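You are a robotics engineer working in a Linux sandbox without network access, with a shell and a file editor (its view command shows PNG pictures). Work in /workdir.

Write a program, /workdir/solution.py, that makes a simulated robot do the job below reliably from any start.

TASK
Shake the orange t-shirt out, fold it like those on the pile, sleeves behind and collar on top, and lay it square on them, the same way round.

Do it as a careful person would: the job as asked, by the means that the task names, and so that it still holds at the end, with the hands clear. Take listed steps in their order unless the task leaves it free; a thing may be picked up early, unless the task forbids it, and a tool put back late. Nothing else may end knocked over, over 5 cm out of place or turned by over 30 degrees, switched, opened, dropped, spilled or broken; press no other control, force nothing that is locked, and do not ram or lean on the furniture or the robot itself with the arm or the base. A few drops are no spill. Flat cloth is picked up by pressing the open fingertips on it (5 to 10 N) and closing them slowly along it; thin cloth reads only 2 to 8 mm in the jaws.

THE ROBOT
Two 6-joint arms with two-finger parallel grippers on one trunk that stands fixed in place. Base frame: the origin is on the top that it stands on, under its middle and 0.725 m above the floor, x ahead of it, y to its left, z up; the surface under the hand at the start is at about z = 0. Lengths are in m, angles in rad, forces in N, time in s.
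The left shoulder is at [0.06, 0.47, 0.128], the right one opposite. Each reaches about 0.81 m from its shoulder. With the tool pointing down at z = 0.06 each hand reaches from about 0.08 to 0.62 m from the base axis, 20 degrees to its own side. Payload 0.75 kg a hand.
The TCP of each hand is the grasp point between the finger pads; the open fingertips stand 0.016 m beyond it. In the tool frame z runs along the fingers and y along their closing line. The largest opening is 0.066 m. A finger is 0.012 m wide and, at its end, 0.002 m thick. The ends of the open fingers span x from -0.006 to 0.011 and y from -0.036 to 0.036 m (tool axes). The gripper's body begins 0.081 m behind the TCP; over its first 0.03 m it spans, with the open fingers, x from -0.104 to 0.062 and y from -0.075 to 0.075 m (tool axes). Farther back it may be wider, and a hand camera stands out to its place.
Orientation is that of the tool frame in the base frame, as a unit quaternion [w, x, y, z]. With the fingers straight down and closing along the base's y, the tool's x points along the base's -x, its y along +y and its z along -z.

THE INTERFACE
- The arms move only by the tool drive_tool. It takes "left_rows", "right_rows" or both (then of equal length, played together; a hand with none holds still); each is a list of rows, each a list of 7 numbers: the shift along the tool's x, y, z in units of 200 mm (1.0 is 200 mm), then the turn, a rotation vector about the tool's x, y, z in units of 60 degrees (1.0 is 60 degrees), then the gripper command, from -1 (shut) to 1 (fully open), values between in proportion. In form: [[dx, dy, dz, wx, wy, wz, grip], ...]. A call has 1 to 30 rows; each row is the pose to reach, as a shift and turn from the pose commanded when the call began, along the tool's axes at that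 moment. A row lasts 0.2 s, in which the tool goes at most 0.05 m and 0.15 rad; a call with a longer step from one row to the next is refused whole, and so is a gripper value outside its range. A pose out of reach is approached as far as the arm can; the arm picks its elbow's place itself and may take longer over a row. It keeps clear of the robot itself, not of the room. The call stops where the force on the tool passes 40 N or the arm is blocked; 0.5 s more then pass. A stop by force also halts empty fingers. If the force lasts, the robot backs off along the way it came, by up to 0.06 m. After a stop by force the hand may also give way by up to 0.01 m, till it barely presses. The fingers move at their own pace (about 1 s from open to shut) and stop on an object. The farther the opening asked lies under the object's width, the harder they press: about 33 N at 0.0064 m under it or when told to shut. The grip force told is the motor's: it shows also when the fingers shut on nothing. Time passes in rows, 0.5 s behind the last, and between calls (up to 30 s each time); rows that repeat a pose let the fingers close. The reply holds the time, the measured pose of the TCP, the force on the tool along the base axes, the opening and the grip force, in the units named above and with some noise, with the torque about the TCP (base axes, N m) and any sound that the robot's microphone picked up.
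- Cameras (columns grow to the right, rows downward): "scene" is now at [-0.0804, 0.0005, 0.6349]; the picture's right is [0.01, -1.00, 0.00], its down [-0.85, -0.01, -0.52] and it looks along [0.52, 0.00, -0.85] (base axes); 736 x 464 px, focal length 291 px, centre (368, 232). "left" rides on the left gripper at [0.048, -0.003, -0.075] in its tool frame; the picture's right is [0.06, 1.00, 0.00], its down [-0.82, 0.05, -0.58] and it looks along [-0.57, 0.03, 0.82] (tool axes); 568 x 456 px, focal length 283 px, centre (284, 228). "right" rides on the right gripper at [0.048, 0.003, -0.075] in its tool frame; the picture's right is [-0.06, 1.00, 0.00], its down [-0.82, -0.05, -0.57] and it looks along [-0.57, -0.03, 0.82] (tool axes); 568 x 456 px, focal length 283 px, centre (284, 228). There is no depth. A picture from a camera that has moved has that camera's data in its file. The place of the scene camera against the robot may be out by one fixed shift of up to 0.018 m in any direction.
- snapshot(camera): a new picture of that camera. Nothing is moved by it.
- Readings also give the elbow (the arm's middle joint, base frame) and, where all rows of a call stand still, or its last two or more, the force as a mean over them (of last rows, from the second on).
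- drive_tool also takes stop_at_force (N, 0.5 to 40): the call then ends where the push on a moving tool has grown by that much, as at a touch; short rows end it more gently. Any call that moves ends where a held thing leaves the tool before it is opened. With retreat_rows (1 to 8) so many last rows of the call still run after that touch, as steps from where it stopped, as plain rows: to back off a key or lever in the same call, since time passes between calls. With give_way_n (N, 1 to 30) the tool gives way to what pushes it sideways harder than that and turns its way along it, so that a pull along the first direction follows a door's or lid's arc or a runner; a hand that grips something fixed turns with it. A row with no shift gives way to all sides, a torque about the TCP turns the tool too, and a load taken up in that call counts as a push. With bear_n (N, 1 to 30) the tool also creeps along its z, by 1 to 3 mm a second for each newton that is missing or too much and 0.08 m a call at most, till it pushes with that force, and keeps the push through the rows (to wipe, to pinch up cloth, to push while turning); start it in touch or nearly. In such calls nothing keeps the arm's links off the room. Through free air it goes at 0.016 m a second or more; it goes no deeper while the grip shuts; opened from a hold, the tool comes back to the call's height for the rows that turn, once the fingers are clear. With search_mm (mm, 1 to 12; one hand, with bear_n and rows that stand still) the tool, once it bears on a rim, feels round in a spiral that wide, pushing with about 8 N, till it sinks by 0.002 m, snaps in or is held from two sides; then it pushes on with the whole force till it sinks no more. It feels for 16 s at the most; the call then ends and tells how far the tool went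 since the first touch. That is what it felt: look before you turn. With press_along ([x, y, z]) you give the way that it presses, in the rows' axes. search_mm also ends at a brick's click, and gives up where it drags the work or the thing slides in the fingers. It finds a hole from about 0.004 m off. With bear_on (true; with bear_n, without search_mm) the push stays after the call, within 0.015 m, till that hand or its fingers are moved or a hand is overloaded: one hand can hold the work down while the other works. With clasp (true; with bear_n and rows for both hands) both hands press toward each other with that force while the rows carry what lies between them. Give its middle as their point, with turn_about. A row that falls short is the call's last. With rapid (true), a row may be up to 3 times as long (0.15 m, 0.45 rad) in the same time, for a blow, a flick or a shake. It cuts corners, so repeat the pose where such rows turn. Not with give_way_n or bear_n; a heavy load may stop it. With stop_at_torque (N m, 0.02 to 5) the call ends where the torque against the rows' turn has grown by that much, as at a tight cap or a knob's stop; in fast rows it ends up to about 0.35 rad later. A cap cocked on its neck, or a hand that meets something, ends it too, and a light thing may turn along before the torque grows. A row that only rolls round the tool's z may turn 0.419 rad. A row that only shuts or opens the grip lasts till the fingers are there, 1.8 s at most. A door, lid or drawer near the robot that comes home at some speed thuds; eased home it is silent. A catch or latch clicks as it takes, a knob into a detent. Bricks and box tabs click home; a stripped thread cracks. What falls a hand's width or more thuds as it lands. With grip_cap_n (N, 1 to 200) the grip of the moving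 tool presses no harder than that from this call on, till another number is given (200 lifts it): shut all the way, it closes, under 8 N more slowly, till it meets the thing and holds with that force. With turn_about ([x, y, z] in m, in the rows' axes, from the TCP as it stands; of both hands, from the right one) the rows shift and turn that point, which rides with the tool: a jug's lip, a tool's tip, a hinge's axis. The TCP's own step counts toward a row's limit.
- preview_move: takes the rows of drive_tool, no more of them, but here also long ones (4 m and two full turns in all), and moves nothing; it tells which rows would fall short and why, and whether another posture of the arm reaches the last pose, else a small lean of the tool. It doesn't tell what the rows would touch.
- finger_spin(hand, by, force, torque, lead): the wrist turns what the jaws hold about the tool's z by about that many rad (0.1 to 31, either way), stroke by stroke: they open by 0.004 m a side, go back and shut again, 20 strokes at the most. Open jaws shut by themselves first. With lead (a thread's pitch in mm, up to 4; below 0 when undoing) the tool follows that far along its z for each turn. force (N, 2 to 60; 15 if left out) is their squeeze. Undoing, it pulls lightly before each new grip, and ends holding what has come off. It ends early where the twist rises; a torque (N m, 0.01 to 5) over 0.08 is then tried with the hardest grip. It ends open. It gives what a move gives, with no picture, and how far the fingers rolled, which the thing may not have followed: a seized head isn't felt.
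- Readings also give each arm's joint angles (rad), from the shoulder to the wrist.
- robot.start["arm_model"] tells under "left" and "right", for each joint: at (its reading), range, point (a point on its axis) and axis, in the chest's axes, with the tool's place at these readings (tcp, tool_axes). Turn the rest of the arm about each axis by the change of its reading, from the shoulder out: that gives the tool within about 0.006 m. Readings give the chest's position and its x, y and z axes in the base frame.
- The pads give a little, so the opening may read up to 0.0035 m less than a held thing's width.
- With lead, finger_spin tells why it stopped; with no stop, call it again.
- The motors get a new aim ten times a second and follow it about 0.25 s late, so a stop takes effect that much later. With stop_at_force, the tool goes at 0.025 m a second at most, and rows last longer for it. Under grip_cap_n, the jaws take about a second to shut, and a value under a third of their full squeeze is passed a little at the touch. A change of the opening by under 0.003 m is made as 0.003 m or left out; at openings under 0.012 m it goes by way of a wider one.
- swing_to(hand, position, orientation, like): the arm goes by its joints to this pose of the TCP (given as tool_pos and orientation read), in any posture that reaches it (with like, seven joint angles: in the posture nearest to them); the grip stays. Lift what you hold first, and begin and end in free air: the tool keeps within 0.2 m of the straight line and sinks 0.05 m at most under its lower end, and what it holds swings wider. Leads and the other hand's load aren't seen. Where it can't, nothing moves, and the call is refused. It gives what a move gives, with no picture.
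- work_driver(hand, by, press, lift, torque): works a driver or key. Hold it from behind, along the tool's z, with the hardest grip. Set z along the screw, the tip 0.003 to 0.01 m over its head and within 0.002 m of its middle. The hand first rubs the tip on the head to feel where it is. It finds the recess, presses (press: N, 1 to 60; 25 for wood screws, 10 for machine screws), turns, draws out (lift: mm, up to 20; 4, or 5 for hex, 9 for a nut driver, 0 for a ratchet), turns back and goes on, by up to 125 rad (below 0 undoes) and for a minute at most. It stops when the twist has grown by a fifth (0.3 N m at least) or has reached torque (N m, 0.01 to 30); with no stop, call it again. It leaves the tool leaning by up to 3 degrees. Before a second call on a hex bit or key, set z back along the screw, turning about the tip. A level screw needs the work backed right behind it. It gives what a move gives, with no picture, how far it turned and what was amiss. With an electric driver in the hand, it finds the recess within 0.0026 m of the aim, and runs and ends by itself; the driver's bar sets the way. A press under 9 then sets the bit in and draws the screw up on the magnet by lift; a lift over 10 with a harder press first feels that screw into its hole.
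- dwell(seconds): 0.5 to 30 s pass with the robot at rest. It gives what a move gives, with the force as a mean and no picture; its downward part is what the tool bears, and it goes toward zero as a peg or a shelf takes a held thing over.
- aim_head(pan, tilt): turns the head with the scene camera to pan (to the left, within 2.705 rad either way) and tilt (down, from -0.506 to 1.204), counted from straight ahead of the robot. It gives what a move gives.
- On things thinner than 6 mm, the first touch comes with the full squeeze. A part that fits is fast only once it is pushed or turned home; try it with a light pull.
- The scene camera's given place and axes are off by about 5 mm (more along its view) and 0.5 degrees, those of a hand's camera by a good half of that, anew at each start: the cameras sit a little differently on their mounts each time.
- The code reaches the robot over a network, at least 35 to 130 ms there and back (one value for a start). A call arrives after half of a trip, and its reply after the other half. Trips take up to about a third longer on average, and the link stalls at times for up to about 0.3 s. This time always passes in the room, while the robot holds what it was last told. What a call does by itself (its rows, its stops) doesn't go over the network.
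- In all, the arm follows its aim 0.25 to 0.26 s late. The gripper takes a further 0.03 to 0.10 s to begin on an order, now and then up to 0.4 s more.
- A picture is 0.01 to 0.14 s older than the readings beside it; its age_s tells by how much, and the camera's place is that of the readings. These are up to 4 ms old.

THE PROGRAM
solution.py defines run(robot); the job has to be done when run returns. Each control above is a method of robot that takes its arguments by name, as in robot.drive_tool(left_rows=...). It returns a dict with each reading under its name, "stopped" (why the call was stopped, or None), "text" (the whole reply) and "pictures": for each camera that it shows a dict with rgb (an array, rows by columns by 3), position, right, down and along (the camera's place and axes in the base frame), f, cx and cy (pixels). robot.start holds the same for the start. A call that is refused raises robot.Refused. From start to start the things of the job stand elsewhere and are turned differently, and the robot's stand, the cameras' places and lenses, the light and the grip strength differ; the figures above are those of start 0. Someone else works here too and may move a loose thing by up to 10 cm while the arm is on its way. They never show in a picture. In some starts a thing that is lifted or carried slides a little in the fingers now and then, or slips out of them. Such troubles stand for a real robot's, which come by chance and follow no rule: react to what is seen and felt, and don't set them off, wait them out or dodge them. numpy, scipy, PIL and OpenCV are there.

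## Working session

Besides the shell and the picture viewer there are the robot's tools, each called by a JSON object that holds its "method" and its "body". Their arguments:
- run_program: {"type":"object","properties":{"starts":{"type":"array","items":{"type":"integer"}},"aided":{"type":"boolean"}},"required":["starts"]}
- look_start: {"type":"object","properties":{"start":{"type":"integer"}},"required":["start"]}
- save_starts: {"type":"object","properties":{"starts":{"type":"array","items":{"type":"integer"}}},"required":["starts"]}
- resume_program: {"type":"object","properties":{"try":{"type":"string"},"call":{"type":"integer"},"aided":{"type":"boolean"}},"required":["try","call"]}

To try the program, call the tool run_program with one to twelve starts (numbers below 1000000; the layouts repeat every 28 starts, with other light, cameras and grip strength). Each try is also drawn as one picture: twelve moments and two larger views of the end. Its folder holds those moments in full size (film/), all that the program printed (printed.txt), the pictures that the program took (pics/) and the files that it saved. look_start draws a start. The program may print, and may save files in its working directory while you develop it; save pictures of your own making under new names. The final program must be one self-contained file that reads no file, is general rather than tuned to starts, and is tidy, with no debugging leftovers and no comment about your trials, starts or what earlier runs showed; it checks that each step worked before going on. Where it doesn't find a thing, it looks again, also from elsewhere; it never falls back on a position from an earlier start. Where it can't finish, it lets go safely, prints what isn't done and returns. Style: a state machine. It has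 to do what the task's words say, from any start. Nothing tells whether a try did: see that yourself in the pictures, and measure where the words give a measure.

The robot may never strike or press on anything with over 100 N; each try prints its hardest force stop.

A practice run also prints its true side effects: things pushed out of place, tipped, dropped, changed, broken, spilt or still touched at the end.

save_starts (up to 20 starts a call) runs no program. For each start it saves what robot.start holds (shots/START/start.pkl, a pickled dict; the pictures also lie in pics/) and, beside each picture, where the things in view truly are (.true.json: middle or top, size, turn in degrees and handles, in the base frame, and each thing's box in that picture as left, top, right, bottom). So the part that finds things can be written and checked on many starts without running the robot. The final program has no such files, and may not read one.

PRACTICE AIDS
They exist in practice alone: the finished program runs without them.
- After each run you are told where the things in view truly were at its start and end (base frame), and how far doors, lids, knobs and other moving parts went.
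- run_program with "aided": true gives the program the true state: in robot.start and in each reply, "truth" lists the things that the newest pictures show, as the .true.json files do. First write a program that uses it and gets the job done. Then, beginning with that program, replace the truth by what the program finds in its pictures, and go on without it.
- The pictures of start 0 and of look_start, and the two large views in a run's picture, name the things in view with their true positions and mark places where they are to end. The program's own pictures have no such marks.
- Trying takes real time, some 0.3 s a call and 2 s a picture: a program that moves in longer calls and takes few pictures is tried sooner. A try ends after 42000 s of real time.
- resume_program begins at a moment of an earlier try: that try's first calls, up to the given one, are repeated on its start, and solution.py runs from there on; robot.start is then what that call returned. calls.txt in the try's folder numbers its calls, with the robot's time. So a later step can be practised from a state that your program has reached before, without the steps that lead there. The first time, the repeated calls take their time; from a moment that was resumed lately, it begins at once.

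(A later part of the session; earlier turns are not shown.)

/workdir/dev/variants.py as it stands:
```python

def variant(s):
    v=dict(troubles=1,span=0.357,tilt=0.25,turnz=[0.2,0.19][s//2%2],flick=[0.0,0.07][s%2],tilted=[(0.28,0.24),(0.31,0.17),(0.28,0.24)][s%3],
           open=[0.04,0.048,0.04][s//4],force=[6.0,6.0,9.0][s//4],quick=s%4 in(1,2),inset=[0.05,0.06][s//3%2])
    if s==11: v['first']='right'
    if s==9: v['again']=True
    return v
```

```bash
cd /workdir; cat dev/lib.py
```

```text
import math
from collections import namedtuple

import cv2
import numpy as np
from scipy.ndimage import binary_fill_holes, map_coordinates
from scipy.optimize import least_squares
from scipy.spatial.transform import Rotation

HANDS = ('left', 'right')
OTHER = {'left': 'right', 'right': 'left'}
SIDE = {'left': 1.0, 'right': -1.0}
SHOULDER = {'left': np.array([0.06, 0.47, 0.128]), 'right': np.array([0.06, -0.47, 0.128])}
WRIST_TO_TCP = 0.2
WRIST_REACH = 0.58
TIP = 0.016
FULL_OPENING = 0.066
DOWN = Rotation.from_matrix(np.diag([-1.0, 1.0, -1.0]))
UP = np.array([0.0, 0.0, 1.0])


class Trouble(Exception):
    """A step did not work; the state machine lets go and looks again."""


def unit(v):
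    return np.asarray(v, float) / max(np.linalg.norm(v), 1e-9)


def direction(angle):
    return np.array([math.cos(angle), math.sin(angle)])


def bearing(v):
    return math.atan2(v[1], v[0])


def wrap(angle, period=2 * math.pi):
    return (angle + period / 2) % period - period / 2


def at(xy, z):
    return np.array([xy[0], xy[1], z], float)


# ---------------------------------------------------------------- arms

class Pose(namedtuple('Pose', 'p heading lean')):
    """TCP place, heading of the hand (across its closing line) and lean of the fingers."""

    def rotation(self):
        return (Rotation.from_rotvec([self.lean[1], -self.lean[0], 0.0])
                * Rotation.from_euler('z', self.heading) * DOWN)

    def wrist(self):
        return self.p - WRIST_TO_TCP * self.rotation().apply(UP)

    def moved(self, shift):
        return Pose(self.p + shift, self.heading, self.lean)

    def blend(self, other, t):
        return Pose(*(a + t * (b - a) for a, b in zip(self, other)))

    @staticmethod
    def of(p, rotation, near):
        z = rotation.apply(UP)
        lean = unit(z[:2]) * math.acos(np.clip(-z[2], -1, 1))
        twist = Rotation.from_rotvec([lean[1], -lean[0], 0.0]).inv() * rotation * DOWN.inv()
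        return Pose(np.array(p, float), near + wrap(twist.as_rotvec()[2] - near), lean)


def outward(hand, p):
    return bearing(np.asarray(p)[:2] - SHOULDER[hand][:2])


def nearest_heading(hand, p, line):
    """The heading along a line that asks the least turn of the wrist."""
    return outward(hand, p) + wrap(line - outward(hand, p), math.pi)


def pose_for(hand, p, heading=None, level=False, least=0.0, lean=(0.0, 0.0)):
    """The most upright pose that reaches p; with level, both fingertips are equally high."""
    p = np.asarray(p, float)
    radial = outward(hand, p)
    heading = radial if heading is None else heading
    way = direction(nearest_heading(hand, p, heading) if level else radial)
    leans = lean + np.arange(least, 1.6, 0.02)[:, None] * way
    angles = np.linalg.norm(leans, axis=1, keepdims=True)
    wrists = p - WRIST_TO_TCP * np.hstack([leans * np.sinc(angles / math.pi), -np.cos(angles)])
    spans = np.linalg.norm(wrists - SHOULDER[hand], axis=1)
    return Pose(p, heading, leans[np.argmax(spans <= max(WRIST_REACH, spans.min()))])


def tips_at(hand, point, heading, lean):
    """The pose that puts the fingertips at a point."""
    pose = pose_for(hand, point + TIP * UP, heading, lean=lean)
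    return pose_for(hand, point - TIP * pose.rotation().apply(UP), heading, lean=lean)


def stretched(middle, line, span, z, inward=0.3, lean=(0.0, 0.0), twist=0.0, rise=0.0):
    """Both hands facing each other on a line; its bearing and its rise run from the right hand to the left."""
    way = direction(line)
    inward = dict(zip(HANDS, np.broadcast_to(inward, 2)))
    headings = {'left': line - math.pi + twist, 'right': line}
    return {h: tips_at(h, at(middle, z) + SIDE[h] / 2 * at(span * way, rise), headings[h],
                       lean - SIDE[h] * inward[h] * way) for h in HANDS}


def through(*steps):
    return {h: [step[h] for step in steps] for h in steps[0]}


# Balls (x, y, z, radius) in the tool frame that together enclose a hand.
HAND_BALLS = np.array([(0, 0, -0.005, 0.02), (0, 0, -0.045, 0.035), (0, 0.043, -0.1, 0.034), (0, -0.043, -0.1, 0.034),
                       (-0.078, 0, -0.12, 0.034), (0.045, 0, -0.08, 0.02), (0, 0, -0.15, 0.04), (0, 0, -0.2, 0.04)])
LINK = 0.303
POST_RADIUS = 0.025


def hull(hand, pose):
    """The centres and radii of balls that enclose a hand and its forearm."""
    reach = pose.wrist() - SHOULDER[hand]
    rise = unit(np.cross(np.cross(reach, UP), reach)) * math.sqrt(max(LINK ** 2 - reach @ reach / 4, 0.0))
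    forearm = np.linspace(SHOULDER[hand] + reach / 2 + rise, pose.wrist(), 6)
    centres = np.vstack([pose.p + pose.rotation().apply(HAND_BALLS[:, :3]), forearm])
    return centres, np.append(HAND_BALLS[:, 3], np.full(len(forearm), 0.04))


def clearance(poses):
    """The least gap between the two arms, and between either and the camera's post."""
    (a, ra), (b, rb) = (hull(h, poses[h]) for h in HANDS)
    between = np.linalg.norm(a[:, None] - b, axis=2) - ra[:, None] - rb
    post = np.linalg.norm(np.vstack([a, b])[:, :2], axis=1) - np.append(ra, rb) - POST_RADIUS
    return min(between.min(), post.min())


def grip_value(opening):
    return float(np.clip(2 * opening / FULL_OPENING - 1, -1, 1))


class Arms:
    """Moves the hands through absolute poses by keeping track of the commanded ones."""

    def __init__(self, robot):
        self.robot = robot
        self.reading = dict(robot.start)
        self.pose = {h: self.measured(h) for h in HANDS}
        self.opening = {h: FULL_OPENING if self.width(h) > 0.03 else 0.0 for h in HANDS}

    def measured(self, hand):
        w, x, y, z = self.reading[hand + '_orientation']
        p = self.reading[hand + '_tool_pos']
        return Pose.of(p, Rotation.from_quat([x, y, z, w]), outward(hand, p))

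    def width(self, hand):
        return self.reading[hand + '_width']

    def holds(self, hand):
        return self.opening[hand] == 0 and 0.001 <= self.width(hand) < 0.03

    def span(self):
        """The distance between the fingertips of the two hands."""
        left, right = (q.p + TIP * q.rotation().apply(UP) for q in self.pose.values())
        return np.linalg.norm(left - right)

    def raised(self, hand, by, shift=(0.0, 0.0)):
        pose = self.pose[hand]
        return pose_for(hand, pose.p + at(shift, by), pose.heading, lean=pose.lean)

    def call(self, rows, **options):
        """One drive_tool call; rows maps a hand to its (pose, opening) list."""
        arguments = {}
        for hand, path in rows.items():
            origin, back = self.pose[hand].p, self.pose[hand].rotation().inv()
            arguments[hand + '_rows'] = [
                [*map(float, back.apply(q.p - origin) / 0.2),
                 *map(float, (back * q.rotation()).as_rotvec() / (math.pi / 3)), grip_value(opening)]
                for q, opening in path]
        reply = self.robot.drive_tool(**arguments, **options)
        self.reading.update(reply)
        for hand, path in rows.items():
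            self.pose[hand], self.opening[hand] = path[-1]
            now = self.measured(hand)
            if reply['stopped']:
                self.pose[hand] = now
            elif 'bear_n' in options:
                self.pose[hand] = Pose(now.p - 0.004 * UP, *self.pose[hand][1:])
            elif np.linalg.norm(now.p - self.pose[hand].p) > 0.025:
                self.pose[hand] = now
        return reply['stopped']

    def move(self, speed=0.24, opening=None, jaws_first=False, **routes):
        """Takes each named hand through its poses; both pass their n-th pose together."""
        routes = {h: list(r) if isinstance(r, list) else [r] for h, r in routes.items()}
        count = max(map(len, routes.values()))
        routes = {h: r + r[-1:] * (count - len(r)) for h, r in routes.items()}
        opening = {h: (opening or {}).get(h, self.opening[h]) for h in routes}
        step = 0.2 * speed
        turn = min(0.42, max(0.14, 3.3 * step))
        rapid = step > 0.049
        if not rapid:
            turn = 0.14
        rows, last = {h: [(self.pose[h], opening[h])] * jaws_first for h in routes}, dict(self.pose)
        for k in range(count):
            n = max(max(np.linalg.norm(r[k].p - last[h].p) / step,
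                        (abs(r[k].heading - last[h].heading) + np.linalg.norm(r[k].lean - last[h].lean)) / turn)
                    for h, r in routes.items())
            n = max(1, math.ceil(n))
            for h, r in routes.items():
                rows[h] += [(last[h].blend(r[k], (i + 1) / n), opening[h]) for i in range(n)]
                last[h] = r[k]
        total = len(next(iter(rows.values())))
        gaps = [clearance({**self.pose, **{h: r[i][0] for h, r in rows.items()}}) for i in range(total)]
        if min(gaps) < min(0.004, clearance(self.pose) - 0.002):
            log('GAPS', np.array(gaps))  #dev
            raise Trouble('no room for the hand')
        for i in range(0, total, 30):
            stop = self.call({h: r[i:i + 30] for h, r in rows.items()}, **({'rapid': True} if rapid else {}))
            if stop:
                raise Trouble(stop)

    def set_jaws(self, opening, *hands):
        for _ in range(3):
            if not self.call({h: [(self.pose[h], opening)] for h in hands}):
                break

    def shake(self, hands, stroke, times):
        rows = {}
        for h in hands:
            rest = self.pose[h]
            rows[h] = [(q, 0.0) for q in [rest.moved(stroke), rest] * times + [rest]]
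        stop = self.call(rows, rapid=True)
        if stop:
            raise Trouble(stop)

    def pinch(self, hands, force=6.0):
        """Presses the open fingertips on the cloth under them and closes them slowly."""
        opening = self.opening[hands[0]]
        down = unit(sum(self.pose[h].rotation().inv().apply(-UP) for h in hands)).tolist()
        steps = [opening] * 5 + list(np.linspace(opening, 0, 5)[1:])
        aims = {h: self.pose[h].moved(at(self.pose[h].p - self.measured(h).p, 0.0)) for h in hands}
        if self.call({h: [(aims[h], o) for o in steps] for h in hands}, bear_n=force, press_along=down):
            self.set_jaws(0.0, *hands)


# ---------------------------------------------------------------- pictures

MAP_STEP = 0.002
MAP_X = (-0.25, 0.8)
MAP_Y = (-0.6, 0.6)


def project(picture, points):
    d = np.asarray(points, float) - picture['position']
    depth = np.maximum(d @ picture['along'], 1e-6)
    return np.stack([picture['cx'] - 0.5 + picture['f'] * (d @ picture['right']) / depth,
                     picture['cy'] - 0.5 + picture['f'] * (d @ picture['down']) / depth], -1)


def sample(image, picture, points):
    uv = np.clip(project(picture, points), -1e4, 1e4).astype(np.float32)
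    return cv2.remap(image, uv[..., 0], uv[..., 1], cv2.INTER_LINEAR)


def map_points(z):
    xs, ys = np.arange(*MAP_X, MAP_STEP), np.arange(*MAP_Y, MAP_STEP)
    return np.stack(np.broadcast_arrays(xs[:, None], ys[None, :], z), -1)


def cell_to_xy(rows, columns):
    return np.stack([MAP_X[0] + MAP_STEP * np.asarray(rows), MAP_Y[0] + MAP_STEP * np.asarray(columns)], -1)


class View:
    """A picture with its colours balanced on the table top."""

    def __init__(self, picture):
        self.picture = picture
        rgb = picture['rgb'].astype(np.float32)
        near = sample(rgb, picture, map_points(0.0)[150:330:4, 170:430:4]).reshape(-1, 3)
        grey = near[(near.max(1) < 1.45 * near.min(1))]
        grey = grey[grey.sum(1) > np.median(grey.sum(1))] if len(grey) > 20 else np.full((1, 3), 140.0)
        self.rgb = rgb / np.median(grey, 0).astype(np.float32)
        r, g, b = cv2.split(cv2.GaussianBlur(self.rgb, (0, 0), 0.6))
        self.orange = (r - g) / (r + g + b + 0.12)
        self.teal = (g - r) / (r + g + b + 0.12)

    def cloth_mask(self, z=0.004):
        mask = (sample(self.orange, self.picture, map_points(z)) > 0.11).astype(np.uint8)
        mask = cv2.morphologyEx(mask, cv2.MORPH_OPEN, np.ones((2, 2), np.uint8))
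        _, labels, stats, _ = cv2.connectedComponentsWithStats(mask)
        keep = stats[:, cv2.CC_STAT_AREA] > 120
        keep[0] = False
        return keep[labels].astype(np.uint8)

    def cloth_points(self, z=0.004):
        return cell_to_xy(*np.nonzero(self.cloth_mask(z)))

    def hanging_length(self, p):
        """How far the cloth hangs below the point p; 0 if nothing hangs there."""
        zs = np.arange(min(p[2] - 0.06, 0.42), -0.02, -0.005)
        across = np.arange(-0.08, 0.08, 0.004)
        sheet = np.stack(np.broadcast_arrays(p[0], p[1] + across[None, :], zs[:, None]), -1)
        filled = (sample(self.orange, self.picture, sheet) > 0.11).any(1)
        if not filled[:8].any():
            return 0.0
        gaps = np.nonzero(~filled & (np.arange(len(zs)) > np.argmax(filled)))[0]
        return p[2] - (zs[gaps[0]] if len(gaps) else 0.0)
```

```bash
cd /workdir; cat dev/see.py dev/fitting.py dev/harness.py dev/build.sh dev/sh.py
```

```text
class Frame(namedtuple('Frame', 'origin yaw')):
    """Axes on the table: s runs along yaw, t to the right of it."""

    def axes(self):
        return np.array([direction(self.yaw - math.pi / 2), direction(self.yaw)])

    def xy(self, *ts):
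        return self.origin + np.asarray(ts[0] if len(ts) == 1 else ts, float) @ self.axes()

    def local(self, xy):
        return (np.asarray(xy)[..., :2] - self.origin) @ self.axes().T


def along_line(corners, step):
    """Points and left-hand normals along a polygonal line."""
    points, normals = [], []
    for a, b in zip(np.asarray(corners, float), np.asarray(corners, float)[1:]):
        n = max(1, round(np.linalg.norm(b - a) / step))
        points += [a + (b - a) * (i + 0.5) / n for i in range(n)]
        normals += [unit([a[1] - b[1], b[0] - a[0]])] * n
    return np.array(points), np.array(normals)


FOOT_EDGE = np.array([(0.168, 0.48), (0.168, 0.441), (0.103, 0.376), (0.016, 0.376), (-0.028, 0.422)])
POST_EDGE = [np.array([0.004, 0.0]) + 0.0545 * direction(a) for a in np.radians(np.arange(130, -131, -10))]


def camera_error(picture):
    """The shift of the scene camera that puts the robot's own feet and post where they belong."""
    lines = [along_line(line, 0.008) for line in (FOOT_EDGE, FOOT_EDGE[::-1] * [1, -1], POST_EDGE)]
    points, normals = (np.vstack(part) for part in zip(*lines))
    shade = np.log(cv2.GaussianBlur(picture['rgb'].astype(np.float32).mean(2), (0, 0), 0.6) + 10)
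    best = np.zeros(3)
    for span, step in ((0.027, 0.003), (0.004, 0.001)):
        steps = np.arange(-span, span + 1e-6, step)
        shifts = best + np.stack(np.meshgrid(steps, steps, steps), -1).reshape(-1, 3)
        outer, inner = (sample(shade, picture, np.pad(points + k * normals, ((0, 0), (0, 1))) - shifts[:, None])
                        for k in (0.003, -0.003))
        score = np.tanh((outer - inner) / 0.6).mean(1) - 40 * shifts[:, 2] ** 2
        best = shifts[np.argmax(score)]
    return best


PILE_HEIGHT = 0.042
Pile = namedtuple('Pile', 'frame width length')


def find_pile(view):
    """The top shirt of the pile, its frame pointing away from the collar; None if it is not seen whole."""
    mask = (sample(view.teal, view.picture, map_points(0.9 * PILE_HEIGHT)) > 0.09).astype(np.uint8)
    mask = cv2.morphologyEx(mask, cv2.MORPH_OPEN, np.ones((5, 5), np.uint8))
    for contour in cv2.findContours(mask, cv2.RETR_EXTERNAL, cv2.CHAIN_APPROX_NONE)[0]:
        if not 0.03 < cv2.contourArea(contour) * MAP_STEP ** 2 < 0.06:
            continue
        edge = cell_to_xy(contour[:, 0, 1], contour[:, 0, 0])

        def box(yaw):
            return np.percentile(Frame(np.zeros(2), yaw).local(edge), [5, 95], axis=0)

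        yaw = min(np.radians(np.arange(0, 90, 0.5)), key=lambda a: np.prod(np.diff(box(a), axis=0)))
        if np.diff(np.diff(box(yaw), axis=0)[0]) < 0:
            yaw += math.pi / 2
        low, high = box(yaw)
        frame = Frame(Frame(np.zeros(2), yaw).xy((low + high) / 2), yaw)
        t, s = frame.local(edge).T
        middle = abs(t) < 0.02
        if s[middle & (s > 0)].mean() < -s[middle & (s < 0)].mean():
            frame = Frame(frame.origin, wrap(yaw + math.pi))
        return Pile(frame, *(high - low))
    return None


# The shirt's outline lying flat, as (t, s): t across it, s toward the collar, which ends at s = 0.
NECK, COLLAR, SEAM = (0.0, -0.014), (0.056, 0.0), (0.147, -0.044)
CUFF, CUFF_END, ARMPIT, HEM = (0.258, -0.113), (0.202, -0.19), (0.158, -0.179), (0.153, -0.424)
NECK_LINE = [(-COLLAR[0], 0.0), (-0.035, -0.011), NECK, (0.035, -0.011), COLLAR]
SHOULDER_LINE = NECK_LINE + [SEAM, CUFF, CUFF_END, ARMPIT, (0.156, -0.24)]
CORNER_LINE = [(0.155, -0.32), HEM, (-0.02, HEM[1])]
YOKE_LINE = [(-0.085, -0.014)] + NECK_LINE + [(0.085, -0.014)]

Match = namedtuple('Match', 'frame quality')


class Silhouette:
    """The shirt's shape on the table, seen from above."""

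    def __init__(self, view, z=0.004):
        self.plain = view.cloth_mask(z)
        self.mask = binary_fill_holes(self.plain).astype(np.uint8)
        inner, outer = (cv2.distanceTransform(m, cv2.DIST_L2, 5) for m in (self.mask, 1 - self.mask))
        self.field = cv2.GaussianBlur(np.where(self.mask, inner - 0.5, 0.5 - outer) * MAP_STEP, (0, 0), 0.8)
        self.points = cell_to_xy(*np.nonzero(self.mask))

    def depth(self, xy):
        """How far inside the cloth these points lie; negative outside."""
        cells = (np.asarray(xy, float) - (MAP_X[0], MAP_Y[0])) / MAP_STEP
        return map_coordinates(self.field, cells.reshape(-1, 2).T, order=1, mode='nearest').reshape(cells.shape[:-1])

    def edge(self, start, way):
        """The last point of cloth on a ray."""
        ray = np.asarray(start) + np.arange(0, 0.5, 0.001)[:, None] * unit(way)
        inside = np.nonzero(self.depth(ray) > 0)[0]
        if not len(inside):
            raise Trouble('the cloth is not where its outline says')
        return ray[inside[-1]]

    def shows_print(self, frame):
        """Whether the print of the shirt's front shows on its chest."""
        t, s = frame.local(cell_to_xy(*np.nonzero(self.mask > self.plain))).T
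        return np.sum((abs(t) < 0.06) & (abs(s + 0.15) < 0.08)) * MAP_STEP ** 2 > 3e-4

    def match(self, line, yaw, spread, near=None, within=0.06):
        """The best place for a clockwise stretch of outline whose middle lies near a point, if one is given."""
        points, normals = along_line(line, 0.006)
        middle = points.mean(0)
        coarse = cv2.GaussianBlur(self.mask.astype(np.float32), (0, 0), 1.5)[::2, ::2]
        cells = cell_to_xy(*(2 * np.indices(coarse.shape)))
        allowed = np.ones(coarse.shape) if near is None else np.linalg.norm(cells - near, axis=-1) < within
        size = int(np.linalg.norm(points - middle, axis=1).max() / (2 * MAP_STEP)) + 5
        best = (-1.0, None, None)
        for angle in yaw + np.linspace(-spread, spread, 2 * int(spread / 0.06) + 1):
            kernel = np.zeros((2 * size + 1, 2 * size + 1), np.float32)
            for offset in (-0.009, -0.004, 0.004, 0.009):
                spots = Frame(np.zeros(2), angle).xy(points - middle + offset * normals) / (2 * MAP_STEP)
                np.add.at(kernel, tuple(np.round(spots).astype(int).T + size), -np.sign(offset))
            score = cv2.filter2D(coarse, -1, kernel, borderType=cv2.BORDER_CONSTANT) * allowed
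            k = np.unravel_index(np.argmax(score), score.shape)
            if score[k] > best[0]:
                best = (score[k], cells[k], angle)

        def misfit(q):
            return self.depth(Frame(q[:2], q[2]).xy(points - middle))

        q = least_squares(misfit, [*best[1], best[2]], loss='cauchy', f_scale=0.003, x_scale=[1, 1, 8],
                          diff_step=None, max_nfev=25).x
        frame = Frame(Frame(q[:2], q[2]).xy(-middle), q[2])
        inner, outer = (self.depth(frame.xy(points + k * normals)) for k in (-0.006, 0.006))
        return Match(frame, float(np.mean((inner > 0) & (outer < 0))))

import pickle as _pk, time as _t
_LOG=open('log.txt','w'); V={}; CUR={'state':'','tag':None,'k':0}
def log(*a):
    if a[0]=='STATE': CUR.update(state=a[1],k=0)
    if a[0]=='TAG': CUR['tag']=a[1]; return
    print(*[np.round(x,3) if isinstance(x,(np.ndarray,float,np.floating)) else x for x in a],file=_LOG); _LOG.flush()
class Spy:
    def __init__(s,robot):
        s.r=robot; s.start=robot.start; s.Refused=robot.Refused; s.n=0; s.rec=[]; s.truth=robot.start.get('truth'); s.arms=None; s.t0=_t.time()
    def shirt(s):
        T=[x for x in (s.truth or []) if 'orange' in x['name']]
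        return T[0] if T else None
    def __getattr__(s,name):
        def f(**kw):
            if name=='snapshot':
                tag=CUR['tag']; CUR['tag']=None
                if not tag: tag=CUR['state']+(str(CUR['k']) if CUR['k'] else ''); CUR['k']+=1
                CUR['last']=tag; log('LOOK',tag)
            cmd={h:(q.p.copy(),q.rotation().as_quat()) for h,q in s.arms.pose.items()} if s.arms else None
            rep=getattr(s.r,name)(**kw); s.n+=1
            if rep.get('truth'): s.truth=rep['truth']
            s.rec.append((name,kw,cmd,{k:v for k,v in rep.items() if k not in('pictures','text')}))
            if name=='snapshot':
                _pk.dump(s.rec,open('rec.pkl','wb')); T=s.shirt()
                log(f'  #{s.n} snap',kw['camera'],*([T['own_corners'],T['neck'],T['lies_open']] if T else []))
            elif name=='drive_tool':
                hs=[h for h in HANDS if h+'_rows' in kw]
                log(f'  #{s.n} t={rep["clock"]} ({_t.time()-s.t0:.0f}s) n={len(kw[hs[0]+"_rows"])}',*[k for k in kw if 'rows' not in k and k!='press_along'],*[f'| {h[0]} {np.round(rep[h+"_tool_pos"],3).tolist()} F{rep[h+"_force"]} w{rep[h+"_width"]}' for h in hs],rep['stopped'] or '')
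            return rep
        return f
def dev_start(robot):
    V.clear(); V.update(variant(start_id(robot))); log('VARIANT',V)
    return Spy(robot)
cd /workdir/dev; cat lib.py see.py fitting.py harness.py ids.py variants.py job.py > ../solution.py
"""sh.py run tag [starts] : top-down sheet of the snapshot after LOOK tag"""
from util import *
import glob,sys,re,os
def snaps(run,s):
    d=f'/workdir/runs/{run}_start{s}'; out=[]; tag=''; cam=np.zeros(3)
    fs=sorted(glob.glob(d+'/pics/*_scene.png')); rec=pickle.load(open(d+'/rec.pkl','rb'))
    T=[r[3].get('truth') for r in rec if r[0]=='snapshot' and r[1]['camera']=='scene']
    fs=fs[len(fs)-len(T):]; k=0
    for l in open(d+'/log.txt'):
        if l.startswith('LOOK'): tag=l[5:].strip()
        if l.startswith('TROUBLE'): tag='trouble'
        if l.startswith('CAM'): cam=np.array(re.findall(r'-?\d+\.\d*(?:e-?\d+)?',l),float)
        if ' snap scene' in l: out.append([tag,fs[k],T[k]]); k+=1
    return out,cam
def load(f,cam):
    p=loadpic(f); p['position']=p['position']+cam; return p
if __name__=='__main__':
    run,tags=sys.argv[1:3]; S=[int(a) for a in sys.argv[3].split(',')] if len(sys.argv)>3 and sys.argv[3]!='all' else sorted(int(d.split('start')[1]) for d in glob.glob(f'/workdir/runs/{run}_start*'))
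    raw=len(sys.argv)>4 and sys.argv[4]=='raw'; ims=[]; res=float(os.environ.get('RES',0.0015)); cols=int(os.environ.get('COLS',4))
    box=eval(os.environ.get('BOX','(-0.08,0.56),(-0.32,0.36)'))
    for s in S:
        L,cam=snaps(run,s)
        for tag in tags.split(','):
          for t,f,T in L:
            if t!=tag: continue
            p=load(f,cam)
            if raw: im=cv2.resize(cv2.cvtColor(p['rgb'],cv2.COLOR_RGB2BGR)[:400,130:650],None,fx=.9,fy=.9,interpolation=cv2.INTER_AREA)
            else: im=top(p,float(os.environ.get('Z',0.004)),*box,res)
            im=np.clip(im*(215/np.percentile(im,85)),0,255).astype('u1')
            T=[x for x in (T or []) if 'orange' in x['name']]
            if T and not raw:
                for k,c in enumerate(T[0]['own_corners']+[T[0]['neck']]):
                    q=(int((box[1][1]-c[1])/res),int((box[0][1]-c[0])/res)); cv2.circle(im,q,2,(255,255,0),-1)
            cv2.putText(im,f'{s} {t}',(30,40),0,.7,(255,0,255),2); ims.append(im)
    while len(ims)%cols: ims.append(ims[0]*0)
    cv2.imwrite('/workdir/dev/o.png',np.vstack([np.hstack(ims[i:i+cols]) for i in range(0,len(ims),cols)]))
```

{"method": "run_program", "body": {"starts": [0,1,2,3,4,5,6,7,8,9,10,11], "aided": true}}

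```text
start 0: the program ran to its end; ended at 170 s after 94 calls; force stops 0; side effects: none; picture: runs/015_start0/film.png
truly, at the start (base frame, m): orange t-shirt middle [0.147, 0.124, 0.03], its own corners (two of the hem, then the upper outer ends) [[0.174, 0.148, 0.002], [0.219, 0.11, 0.002], [0.197, 0.145, 0.023], [0.129, 0.094, 0.001]], the middle of its top edge [0.184, 0.062, 0.003], 21% lying open
truly, at the end (base frame, m): orange t-shirt middle [0.49, -0.127, 0.052], its own corners (two of the hem, then the upper outer ends) [[0.503, -0.242, 0.042], [0.397, -0.1, 0.061], [0.412, -0.167, 0.043], [0.47, -0.203, 0.054]], the middle of its top edge [0.408, -0.216, 0.043], 36% lying open; folded teal t-shirt middle [0.48, -0.131, 0.031], turned 136.0 degrees; folded blue t-shirt middle [0.484, -0.132, 0.01], turned 134.0 degrees

start 1: the program ran to its end; ended at 164 s after 92 calls; force stops 0; side effects: none; picture: runs/015_start1/film.png
truly, at the start (base frame, m): orange t-shirt middle [0.129, 0.221, 0.03], its own corners (two of the hem, then the upper outer ends) [[0.161, 0.238, 0.002], [0.197, 0.191, 0.002], [0.182, 0.231, 0.023], [0.105, 0.196, 0.001]], the middle of its top edge [0.152, 0.152, 0.003], 21% lying open
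truly, at the end (base frame, m): orange t-shirt middle [0.485, -0.056, 0.049], its own corners (two of the hem, then the upper outer ends) [[0.525, -0.191, 0.009], [0.355, -0.002, 0.002], [0.456, -0.116, 0.051], [0.459, -0.141, 0.043]], the middle of its top edge [0.382, -0.131, 0.04], 35% lying open; folded teal t-shirt middle [0.481, -0.062, 0.031], turned 137.0 degrees; folded blue t-shirt middle [0.484, -0.061, 0.01], turned 134.0 degrees

start 2: the program ran to its end; ended at 159 s after 92 calls; force stops 0; side effects: none; picture: runs/015_start2/film.png
truly, at the start (base frame, m): orange t-shirt middle [0.116, 0.174, 0.03], its own corners (two of the hem, then the upper outer ends) [[0.144, 0.197, 0.002], [0.188, 0.158, 0.002], [0.166, 0.194, 0.023], [0.097, 0.145, 0.001]], the middle of its top edge [0.151, 0.112, 0.003], 21% lying open
truly, at the end (base frame, m): orange t-shirt middle [0.481, -0.128, 0.05], its own corners (two of the hem, then the upper outer ends) [[0.488, -0.241, 0.049], [0.355, -0.097, 0.002], [0.453, -0.158, 0.049], [0.462, -0.249, 0.046]], the middle of its top edge [0.384, -0.206, 0.038], 36% lying open; folded blue t-shirt middle [0.484, -0.132, 0.01], turned 134.0 degrees

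start 3: the program ran to its end; ended at 168 s after 96 calls; force stops 0; side effects: none; picture: runs/015_start3/film.png
truly, at the start (base frame, m): orange t-shirt middle [0.11, 0.153, 0.03], its own corners (two of the hem, then the upper outer ends) [[0.143, 0.17, 0.002], [0.178, 0.123, 0.002], [0.164, 0.162, 0.023], [0.087, 0.129, 0.001]], the middle of its top edge [0.132, 0.085, 0.003], 21% lying open
truly, at the end (base frame, m): orange t-shirt middle [0.472, -0.134, 0.049], its own corners (two of the hem, then the upper outer ends) [[0.514, -0.255, 0.011], [0.361, -0.106, 0.028], [0.38, -0.175, 0.045], [0.47, -0.264, 0.04]], the middle of its top edge [0.385, -0.209, 0.029], 37% lying open; folded teal t-shirt middle [0.48, -0.131, 0.031], turned 136.0 degrees; folded blue t-shirt middle [0.484, -0.132, 0.01], turned 134.0 degrees

start 4: the program ran to its end; ended at 169 s after 96 calls; force stops 0; side effects: none; picture: runs/015_start4/film.png
truly, at the start (base frame, m): orange t-shirt middle [0.207, 0.193, 0.03], its own corners (two of the hem, then the upper outer ends) [[0.237, 0.215, 0.002], [0.278, 0.173, 0.002], [0.259, 0.21, 0.023], [0.187, 0.165, 0.001]], the middle of its top edge [0.239, 0.129, 0.003], 21% lying open
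truly, at the end (base frame, m): orange t-shirt middle [0.49, -0.128, 0.046], its own corners (two of the hem, then the upper outer ends) [[0.536, -0.261, 0.002], [0.371, -0.081, 0.003], [0.443, -0.162, 0.05], [0.491, -0.248, 0.045]], the middle of its top edge [0.37, -0.188, 0.04], 39% lying open; folded teal t-shirt middle [0.48, -0.131, 0.031], turned 136.0 degrees; folded blue t-shirt middle [0.484, -0.132, 0.01], turned 134.0 degrees

start 5: the program ran to its end; ended at 143 s after 74 calls; force stops 0; side effects: none; picture: runs/015_start5/film.png
truly, at the start (base frame, m): orange t-shirt middle [0.163, 0.157, 0.03], its own corners (two of the hem, then the upper outer ends) [[0.197, 0.17, 0.002], [0.227, 0.119, 0.002], [0.218, 0.16, 0.023], [0.137, 0.135, 0.001]], the middle of its top edge [0.178, 0.086, 0.003], 21% lying open
truly, at the end (base frame, m): orange t-shirt middle [0.495, -0.055, 0.055], its own corners (two of the hem, then the upper outer ends) [[0.499, -0.171, 0.046], [0.373, -0.052, 0.047], [0.467, -0.091, 0.048], [0.47, -0.123, 0.055]], the middle of its top edge [0.394, -0.116, 0.043], 32% lying open; folded teal t-shirt middle [0.48, -0.06, 0.031], turned 136.0 degrees; folded blue t-shirt middle [0.484, -0.061, 0.01], turned 134.0 degrees

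start 6: the program ran to its end; ended at 131 s after 74 calls; force stops 0; side effects: none; picture: runs/015_start6/film.png
truly, at the start (base frame, m): orange t-shirt middle [0.111, 0.254, 0.03], its own corners (two of the hem, then the upper outer ends) [[0.145, 0.269, 0.002], [0.178, 0.22, 0.002], [0.166, 0.26, 0.023], [0.087, 0.231, 0.001]], the middle of its top edge [0.13, 0.184, 0.003], 21% lying open
truly, at the end (base frame, m): orange t-shirt middle [0.45, -0.091, 0.053], its own corners (two of the hem, then the upper outer ends) [[0.443, -0.198, 0.049], [0.311, -0.105, 0.054], [0.441, -0.133, 0.06], [0.413, -0.182, 0.043]], the middle of its top edge [0.341, -0.14, 0.047], 32% lying open; folded teal t-shirt middle [0.446, -0.095, 0.031], turned 136.0 degrees; folded blue t-shirt middle [0.449, -0.097, 0.01], turned 134.0 degrees

start 7: the program ran to its end; ended at 145 s after 71 calls; force stops 0; side effects: none; picture: runs/015_start7/film.png
truly, at the start (base frame, m): orange t-shirt middle [0.164, 0.262, 0.03], its own corners (two of the hem, then the upper outer ends) [[0.201, 0.265, 0.002], [0.215, 0.208, 0.002], [0.217, 0.249, 0.023], [0.133, 0.248, 0.001]], the middle of its top edge [0.158, 0.19, 0.003], 21% lying open
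truly, at the end (base frame, m): orange t-shirt middle [0.487, -0.058, 0.053], its own corners (two of the hem, then the upper outer ends) [[0.487, -0.163, 0.052], [0.356, -0.066, 0.052], [0.471, -0.109, 0.055], [0.44, -0.133, 0.046]], the middle of its top edge [0.403, -0.142, 0.043], 33% lying open; folded teal t-shirt middle [0.48, -0.06, 0.031], turned 136.0 degrees; folded blue t-shirt middle [0.484, -0.061, 0.01], turned 134.0 degrees

start 8: the program ran to its end; ended at 149 s after 76 calls; force stops 0; side effects: none; picture: runs/015_start8/film.png
truly, at the start (base frame, m): orange t-shirt middle [0.129, 0.133, 0.03], its own corners (two of the hem, then the upper outer ends) [[0.165, 0.135, 0.002], [0.178, 0.077, 0.002], [0.181, 0.119, 0.023], [0.097, 0.12, 0.001]], the middle of its top edge [0.121, 0.061, 0.003], 21% lying open
truly, at the end (base frame, m): orange t-shirt middle [0.486, -0.131, 0.05], its own corners (two of the hem, then the upper outer ends) [[0.548, -0.263, 0.002], [0.371, -0.127, 0.047], [0.418, -0.149, 0.058], [0.515, -0.261, 0.001]], the middle of its top edge [0.389, -0.2, 0.043], 34% lying open; folded teal t-shirt middle [0.48, -0.131, 0.031], turned 136.0 degrees; folded blue t-shirt middle [0.484, -0.132, 0.01], turned 134.0 degrees

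start 9: the program ran to its end; ended at 140 s after 80 calls; force stops 0; side effects: none; picture: runs/015_start9/film.png
truly, at the start (base frame, m): orange t-shirt middle [0.126, 0.233, 0.03], its own corners (two of the hem, then the upper outer ends) [[0.163, 0.235, 0.002], [0.175, 0.178, 0.002], [0.179, 0.219, 0.023], [0.094, 0.221, 0.001]], the middle of its top edge [0.118, 0.162, 0.003], 21% lying open
truly, at the end (base frame, m): orange t-shirt middle [0.319, -0.062, 0.012], its own corners (two of the hem, then the upper outer ends) [[0.266, 0.156, 0.002], [0.436, 0.138, 0.004], [0.236, -0.133, 0.015], [0.144, -0.074, 0.007]], the middle of its top edge [0.322, -0.226, 0.007], 55% lying open; folded teal t-shirt middle [0.48, -0.131, 0.031], turned 136.0 degrees
turn_over: no shoulder lies flat

start 10: the program ran to its end; ended at 165 s after 94 calls; force stops 0; side effects: none; picture: runs/015_start10/film.png
truly, at the start (base frame, m): orange t-shirt middle [0.136, 0.215, 0.03], its own corners (two of the hem, then the upper outer ends) [[0.168, 0.232, 0.002], [0.203, 0.185, 0.002], [0.19, 0.225, 0.023], [0.112, 0.19, 0.001]], the middle of its top edge [0.158, 0.147, 0.003], 21% lying open
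truly, at the end (base frame, m): orange t-shirt middle [0.496, -0.068, 0.051], its own corners (two of the hem, then the upper outer ends) [[0.507, -0.176, 0.037], [0.405, -0.093, 0.056], [0.446, -0.098, 0.049], [0.441, -0.162, 0.043]], the middle of its top edge [0.393, -0.141, 0.039], 34% lying open; folded teal t-shirt middle [0.48, -0.06, 0.031], turned 136.0 degrees; folded blue t-shirt middle [0.484, -0.061, 0.01], turned 134.0 degrees

start 11: the program ran to its end; ended at 265 s after 124 calls; force stops 0; side effects: none; picture: runs/015_start11/film.png
truly, at the start (base frame, m): orange t-shirt middle [0.133, 0.211, 0.03], its own corners (two of the hem, then the upper outer ends) [[0.163, 0.232, 0.002], [0.204, 0.19, 0.002], [0.185, 0.227, 0.023], [0.113, 0.184, 0.001]], the middle of its top edge [0.164, 0.146, 0.003], 21% lying open
truly, at the end (base frame, m): orange t-shirt middle [0.336, -0.066, 0.018], its own corners (two of the hem, then the upper outer ends) [[0.336, 0.154, 0.002], [0.447, 0.125, 0.007], [0.269, -0.113, 0.013], [0.268, -0.134, 0.006]], the middle of its top edge [0.324, -0.255, 0.002], 53% lying open
lay_by_sleeves: no corner of the hem lies flat
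turn_over: no shoulder lies flat
```

```bash
cd /workdir; for s in 0 1 2 3 4 5 6 7 8 9 10 11; do echo "== $s"; grep -E 'VARIANT|SPREAD|HEM|OPENED|SHOULDER|STRIP|GAPS|TROUBLE' runs/015_start$s/log.txt | cut -c1-260; grep PINCH runs/015_start$s/log.txt | tail -2; done
```

```text
== 0
VARIANT {'troubles': 1, 'span': 0.357, 'tilt': 0.25, 'turnz': 0.2, 'flick': 0.0, 'tilted': (0.28, 0.24), 'open': 0.04, 'force': 6.0, 'quick': False, 'inset': 0.05}
SPREAD 0.193 0.139
HEM 0.978 197.758 [0.332 0.308]
OPENED 0.699
OPENED 0.72
OPENED 0.72
SHOULDER 0.785 210.659 [ 0.173 -0.128] True
STRIP 1.0 [0.012 0.016] [[-0.094, 0.101], [-0.102, 0.096], [-0.106, 0.095], [-0.106, 0.09], [-0.102, 0.088]] [-0.    -0.425]
PINCH left [0.166 0.024 0.026] [0.168 0.023 0.023] 0.004
PINCH right [ 0.306 -0.057  0.026] [ 0.306 -0.057  0.027] 0.005
== 1
VARIANT {'troubles': 1, 'span': 0.357, 'tilt': 0.25, 'turnz': 0.2, 'flick': 0.07, 'tilted': (0.31, 0.17), 'open': 0.04, 'force': 6.0, 'quick': True, 'inset': 0.05}
SPREAD 0.159 0.127
HEM 0.978 204.61 [0.317 0.331]
OPENED 0.538
OPENED 0.602
OPENED 0.548
SHOULDER 0.699 200.501 [ 0.152 -0.105] True
STRIP 0.8 [-0.02   0.018] [[-0.118, 0.072], [-0.113, 0.078], [-0.108, 0.082], [-0.105, 0.086], [-0.102, 0.091]] [-0.    -0.413]
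PINCH left [0.173 0.009 0.026] [0.173 0.007 0.022] 0.005
PINCH right [ 0.315 -0.056  0.026] [ 0.316 -0.055  0.017] 0.004
== 2
VARIANT {'troubles': 1, 'span': 0.357, 'tilt': 0.25, 'turnz': 0.19, 'flick': 0.0, 'tilted': (0.28, 0.24), 'open': 0.04, 'force': 6.0, 'quick': True, 'inset': 0.05}
SPREAD 0.177 0.125
HEM 1.0 200.494 [0.315 0.296]
OPENED 0.473
OPENED 0.548
OPENED 0.57
SHOULDER 0.753 218.105 [ 0.206 -0.153] True
STRIP 0.967 [0.013 0.019] [[-0.094, 0.085], [-0.098, 0.089], [-0.099, 0.09], [-0.097, 0.09], [-0.098, 0.093]] [-0.    -0.419]
PINCH left [0.167 0.016 0.026] [0.168 0.014 0.02 ] 0.005
PINCH right [ 0.302 -0.055  0.026] [ 0.303 -0.054  0.025] 0.004
== 3
VARIANT {'troubles': 1, 'span': 0.357, 'tilt': 0.25, 'turnz': 0.19, 'flick': 0.07, 'tilted': (0.28, 0.24), 'open': 0.04, 'force': 6.0, 'quick': False, 'inset': 0.06}
SPREAD 0.153 0.075
HEM 1.0 200.996 [0.331 0.292]
OPENED 0.742
OPENED 0.774
OPENED 0.742
SHOULDER 0.817 223.279 [ 0.22  -0.153] True
STRIP 0.833 [0.001 0.011] [[-0.108, 0.082], [-0.105, 0.084], [-0.099, 0.087], [-0.096, 0.088], [-0.091, 0.095]] [-0.    -0.423]
PINCH left [0.176 0.016 0.026] [0.178 0.014 0.023] 0.004
PINCH right [ 0.304 -0.044  0.026] [ 0.304 -0.041  0.017] 0.004
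== 4
VARIANT {'troubles': 1, 'span': 0.357, 'tilt': 0.25, 'turnz': 0.2, 'flick': 0.0, 'tilted': (0.31, 0.17), 'open': 0.048, 'force': 6.0, 'quick': False, 'inset': 0.06}
SPREAD 0.121 0.077
HEM 1.0 197.527 [0.314 0.305]
OPENED 0.624
OPENED 0.581
OPENED 0.516
SHOULDER 0.645 217.574 [ 0.195 -0.114] True
STRIP 0.967 [0.005 0.006] [[-0.119, 0.088], [-0.109, 0.091], [-0.103, 0.092], [-0.097, 0.096], [-0.091, 0.1]] [-0.    -0.427]
PINCH left [0.173 0.022 0.026] [0.172 0.019 0.023] 0.006
PINCH right [ 0.31  -0.039  0.026] [ 0.311 -0.036  0.018] 0.004
== 5
VARIANT {'troubles': 1, 'span': 0.357, 'tilt': 0.25, 'turnz': 0.2, 'flick': 0.07, 'tilted': (0.28, 0.24), 'open': 0.048, 'force': 6.0, 'quick': True, 'inset': 0.06}
SPREAD 0.153 0.121
HEM 1.0 197.417 [0.317 0.31 ]
OPENED 0.817
SHOULDER 0.925 209.82 [ 0.171 -0.119] True
STRIP 1.0 [-0.002  0.017] [[-0.112, 0.085], [-0.11, 0.083], [-0.107, 0.082], [-0.105, 0.085], [-0.104, 0.087]] [-0.    -0.421]
PINCH left [0.177 0.012 0.026] [0.178 0.01  0.023] 0.006
PINCH right [ 0.308 -0.055  0.026] [ 0.307 -0.053  0.02 ] 0.006
== 6
VARIANT {'troubles': 1, 'span': 0.357, 'tilt': 0.25, 'turnz': 0.19, 'flick': 0.0, 'tilted': (0.28, 0.24), 'open': 0.048, 'force': 6.0, 'quick': True, 'inset': 0.05}
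SPREAD 0.159 0.131
HEM 0.957 200.144 [0.321 0.325]
OPENED 0.925
SHOULDER 0.849 205.293 [ 0.158 -0.112] True
STRIP 1.0 [-0.015  0.016] [[-0.105, 0.072], [-0.102, 0.075], [-0.098, 0.08], [-0.097, 0.082], [-0.095, 0.088]] [-0.    -0.423]
PINCH left [0.177 0.011 0.026] [0.178 0.008 0.024] 0.005
PINCH right [ 0.306 -0.051  0.026] [ 0.306 -0.048  0.024] 0.004
== 7
VARIANT {'troubles': 1, 'span': 0.357, 'tilt': 0.25, 'turnz': 0.19, 'flick': 0.07, 'tilted': (0.31, 0.17), 'open': 0.048, 'force': 6.0, 'quick': False, 'inset': 0.05}
SPREAD 0.243 0.251
HEM 1.0 200.795 [0.305 0.315]
OPENED 0.806
SHOULDER 0.849 208.305 [ 0.165 -0.119] True
STRIP 0.733 [-0.005  0.018] [[-0.103, 0.081], [-0.098, 0.084], [-0.097, 0.087], [-0.095, 0.089], [-0.09, 0.092]] [-0.    -0.421]
PINCH left [0.169 0.013 0.026] [0.17  0.011 0.022] 0.006
PINCH right [ 0.303 -0.052  0.026] [ 0.3   -0.049  0.018] 0.006
== 8
VARIANT {'troubles': 1, 'span': 0.357, 'tilt': 0.25, 'turnz': 0.2, 'flick': 0.0, 'tilted': (0.28, 0.24), 'open': 0.04, 'force': 9.0, 'quick': False, 'inset': 0.05}
SPREAD 0.137 0.117
HEM 1.0 200.507 [0.298 0.301]
OPENED 0.828
SHOULDER 0.925 212.911 [ 0.184 -0.12 ] True
STRIP 0.867 [0.015 0.016] [[-0.107, 0.095], [-0.108, 0.098], [-0.107, 0.1], [-0.109, 0.097], [-0.11, 0.093]] [-0.    -0.421]
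PINCH left [0.162 0.023 0.026] [0.165 0.019 0.018] 0.008
PINCH right [ 0.313 -0.059  0.026] [ 0.314 -0.056  0.019] 0.004
== 9
VARIANT {'troubles': 1, 'span': 0.357, 'tilt': 0.25, 'turnz': 0.2, 'flick': 0.07, 'tilted': (0.28, 0.24), 'open': 0.04, 'force': 9.0, 'quick': True, 'inset': 0.06, 'again': True}
SPREAD 0.143 0.095
HEM 1.0 195.369 [0.32  0.294]
OPENED 0.548
OPENED 0.538
OPENED 0.581
SHOULDER 0.581 207.186 [ 0.156 -0.121] True
SHOULDER 0.376 261.796 [ 0.373 -0.241] False
TROUBLE no shoulder lies flat
PINCH left [0.308 0.228 0.025] [0.308 0.227 0.019] 0.003
PINCH right [ 0.16  -0.015  0.025] [ 0.163 -0.015  0.018] 0.004
== 10
VARIANT {'troubles': 1, 'span': 0.357, 'tilt': 0.25, 'turnz': 0.19, 'flick': 0.0, 'tilted': (0.31, 0.17), 'open': 0.04, 'force': 9.0, 'quick': True, 'inset': 0.06}
SPREAD 0.151 0.101
HEM 1.0 195.378 [0.321 0.288]
OPENED 0.645
OPENED 0.656
OPENED 0.656
SHOULDER 0.688 211.841 [ 0.181 -0.138] True
STRIP 0.867 [0.011 0.011] [[-0.101, 0.094], [-0.101, 0.096], [-0.099, 0.096], [-0.096, 0.093], [-0.091, 0.089]] [-0.    -0.422]
PINCH left [0.17  0.023 0.026] [0.171 0.022 0.022] 0.003
PINCH right [ 0.303 -0.047  0.026] [ 0.304 -0.042  0.025] 0.004
== 11
VARIANT {'troubles': 1, 'span': 0.357, 'tilt': 0.25, 'turnz': 0.19, 'flick': 0.07, 'tilted': (0.28, 0.24), 'open': 0.04, 'force': 9.0, 'quick': False, 'inset': 0.06, 'first': 'right'}
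SPREAD 0.187 0.169
HEM 0.717 199.447 [0.298 0.293]
TROUBLE no corner of the hem lies flat
SPREAD 0.129 0.081
HEM 1.0 200.823 [0.327 0.313]
OPENED 0.978
SHOULDER 0.946 215.901 [ 0.198 -0.146] False
SHOULDER 0.839 259.256 [ 0.321 -0.272] False
HEM 1.0 253.869 [0.274 0.182]
SHOULDER 0.602 248.53 [ 0.323 -0.263] False
HEM 1.0 248.924 [0.298 0.202]
SHOULDER 0.613 247.817 [ 0.327 -0.269] False
HEM 0.957 249.509 [0.296 0.196]
SHOULDER 0.452 247.653 [ 0.351 -0.277] False
TROUBLE no shoulder lies flat
PINCH left [0.343 0.15  0.025] [0.344 0.149 0.019] 0.004
PINCH right [ 0.256 -0.196  0.025] [ 0.255 -0.194  0.018] 0.003
```

```bash
cd /workdir/dev; Z=0.055 RES=0.0009 BOX="(0.28,0.68),(-0.32,0.1)" python3 sh.py 015 end
```

```text
(no output)
```

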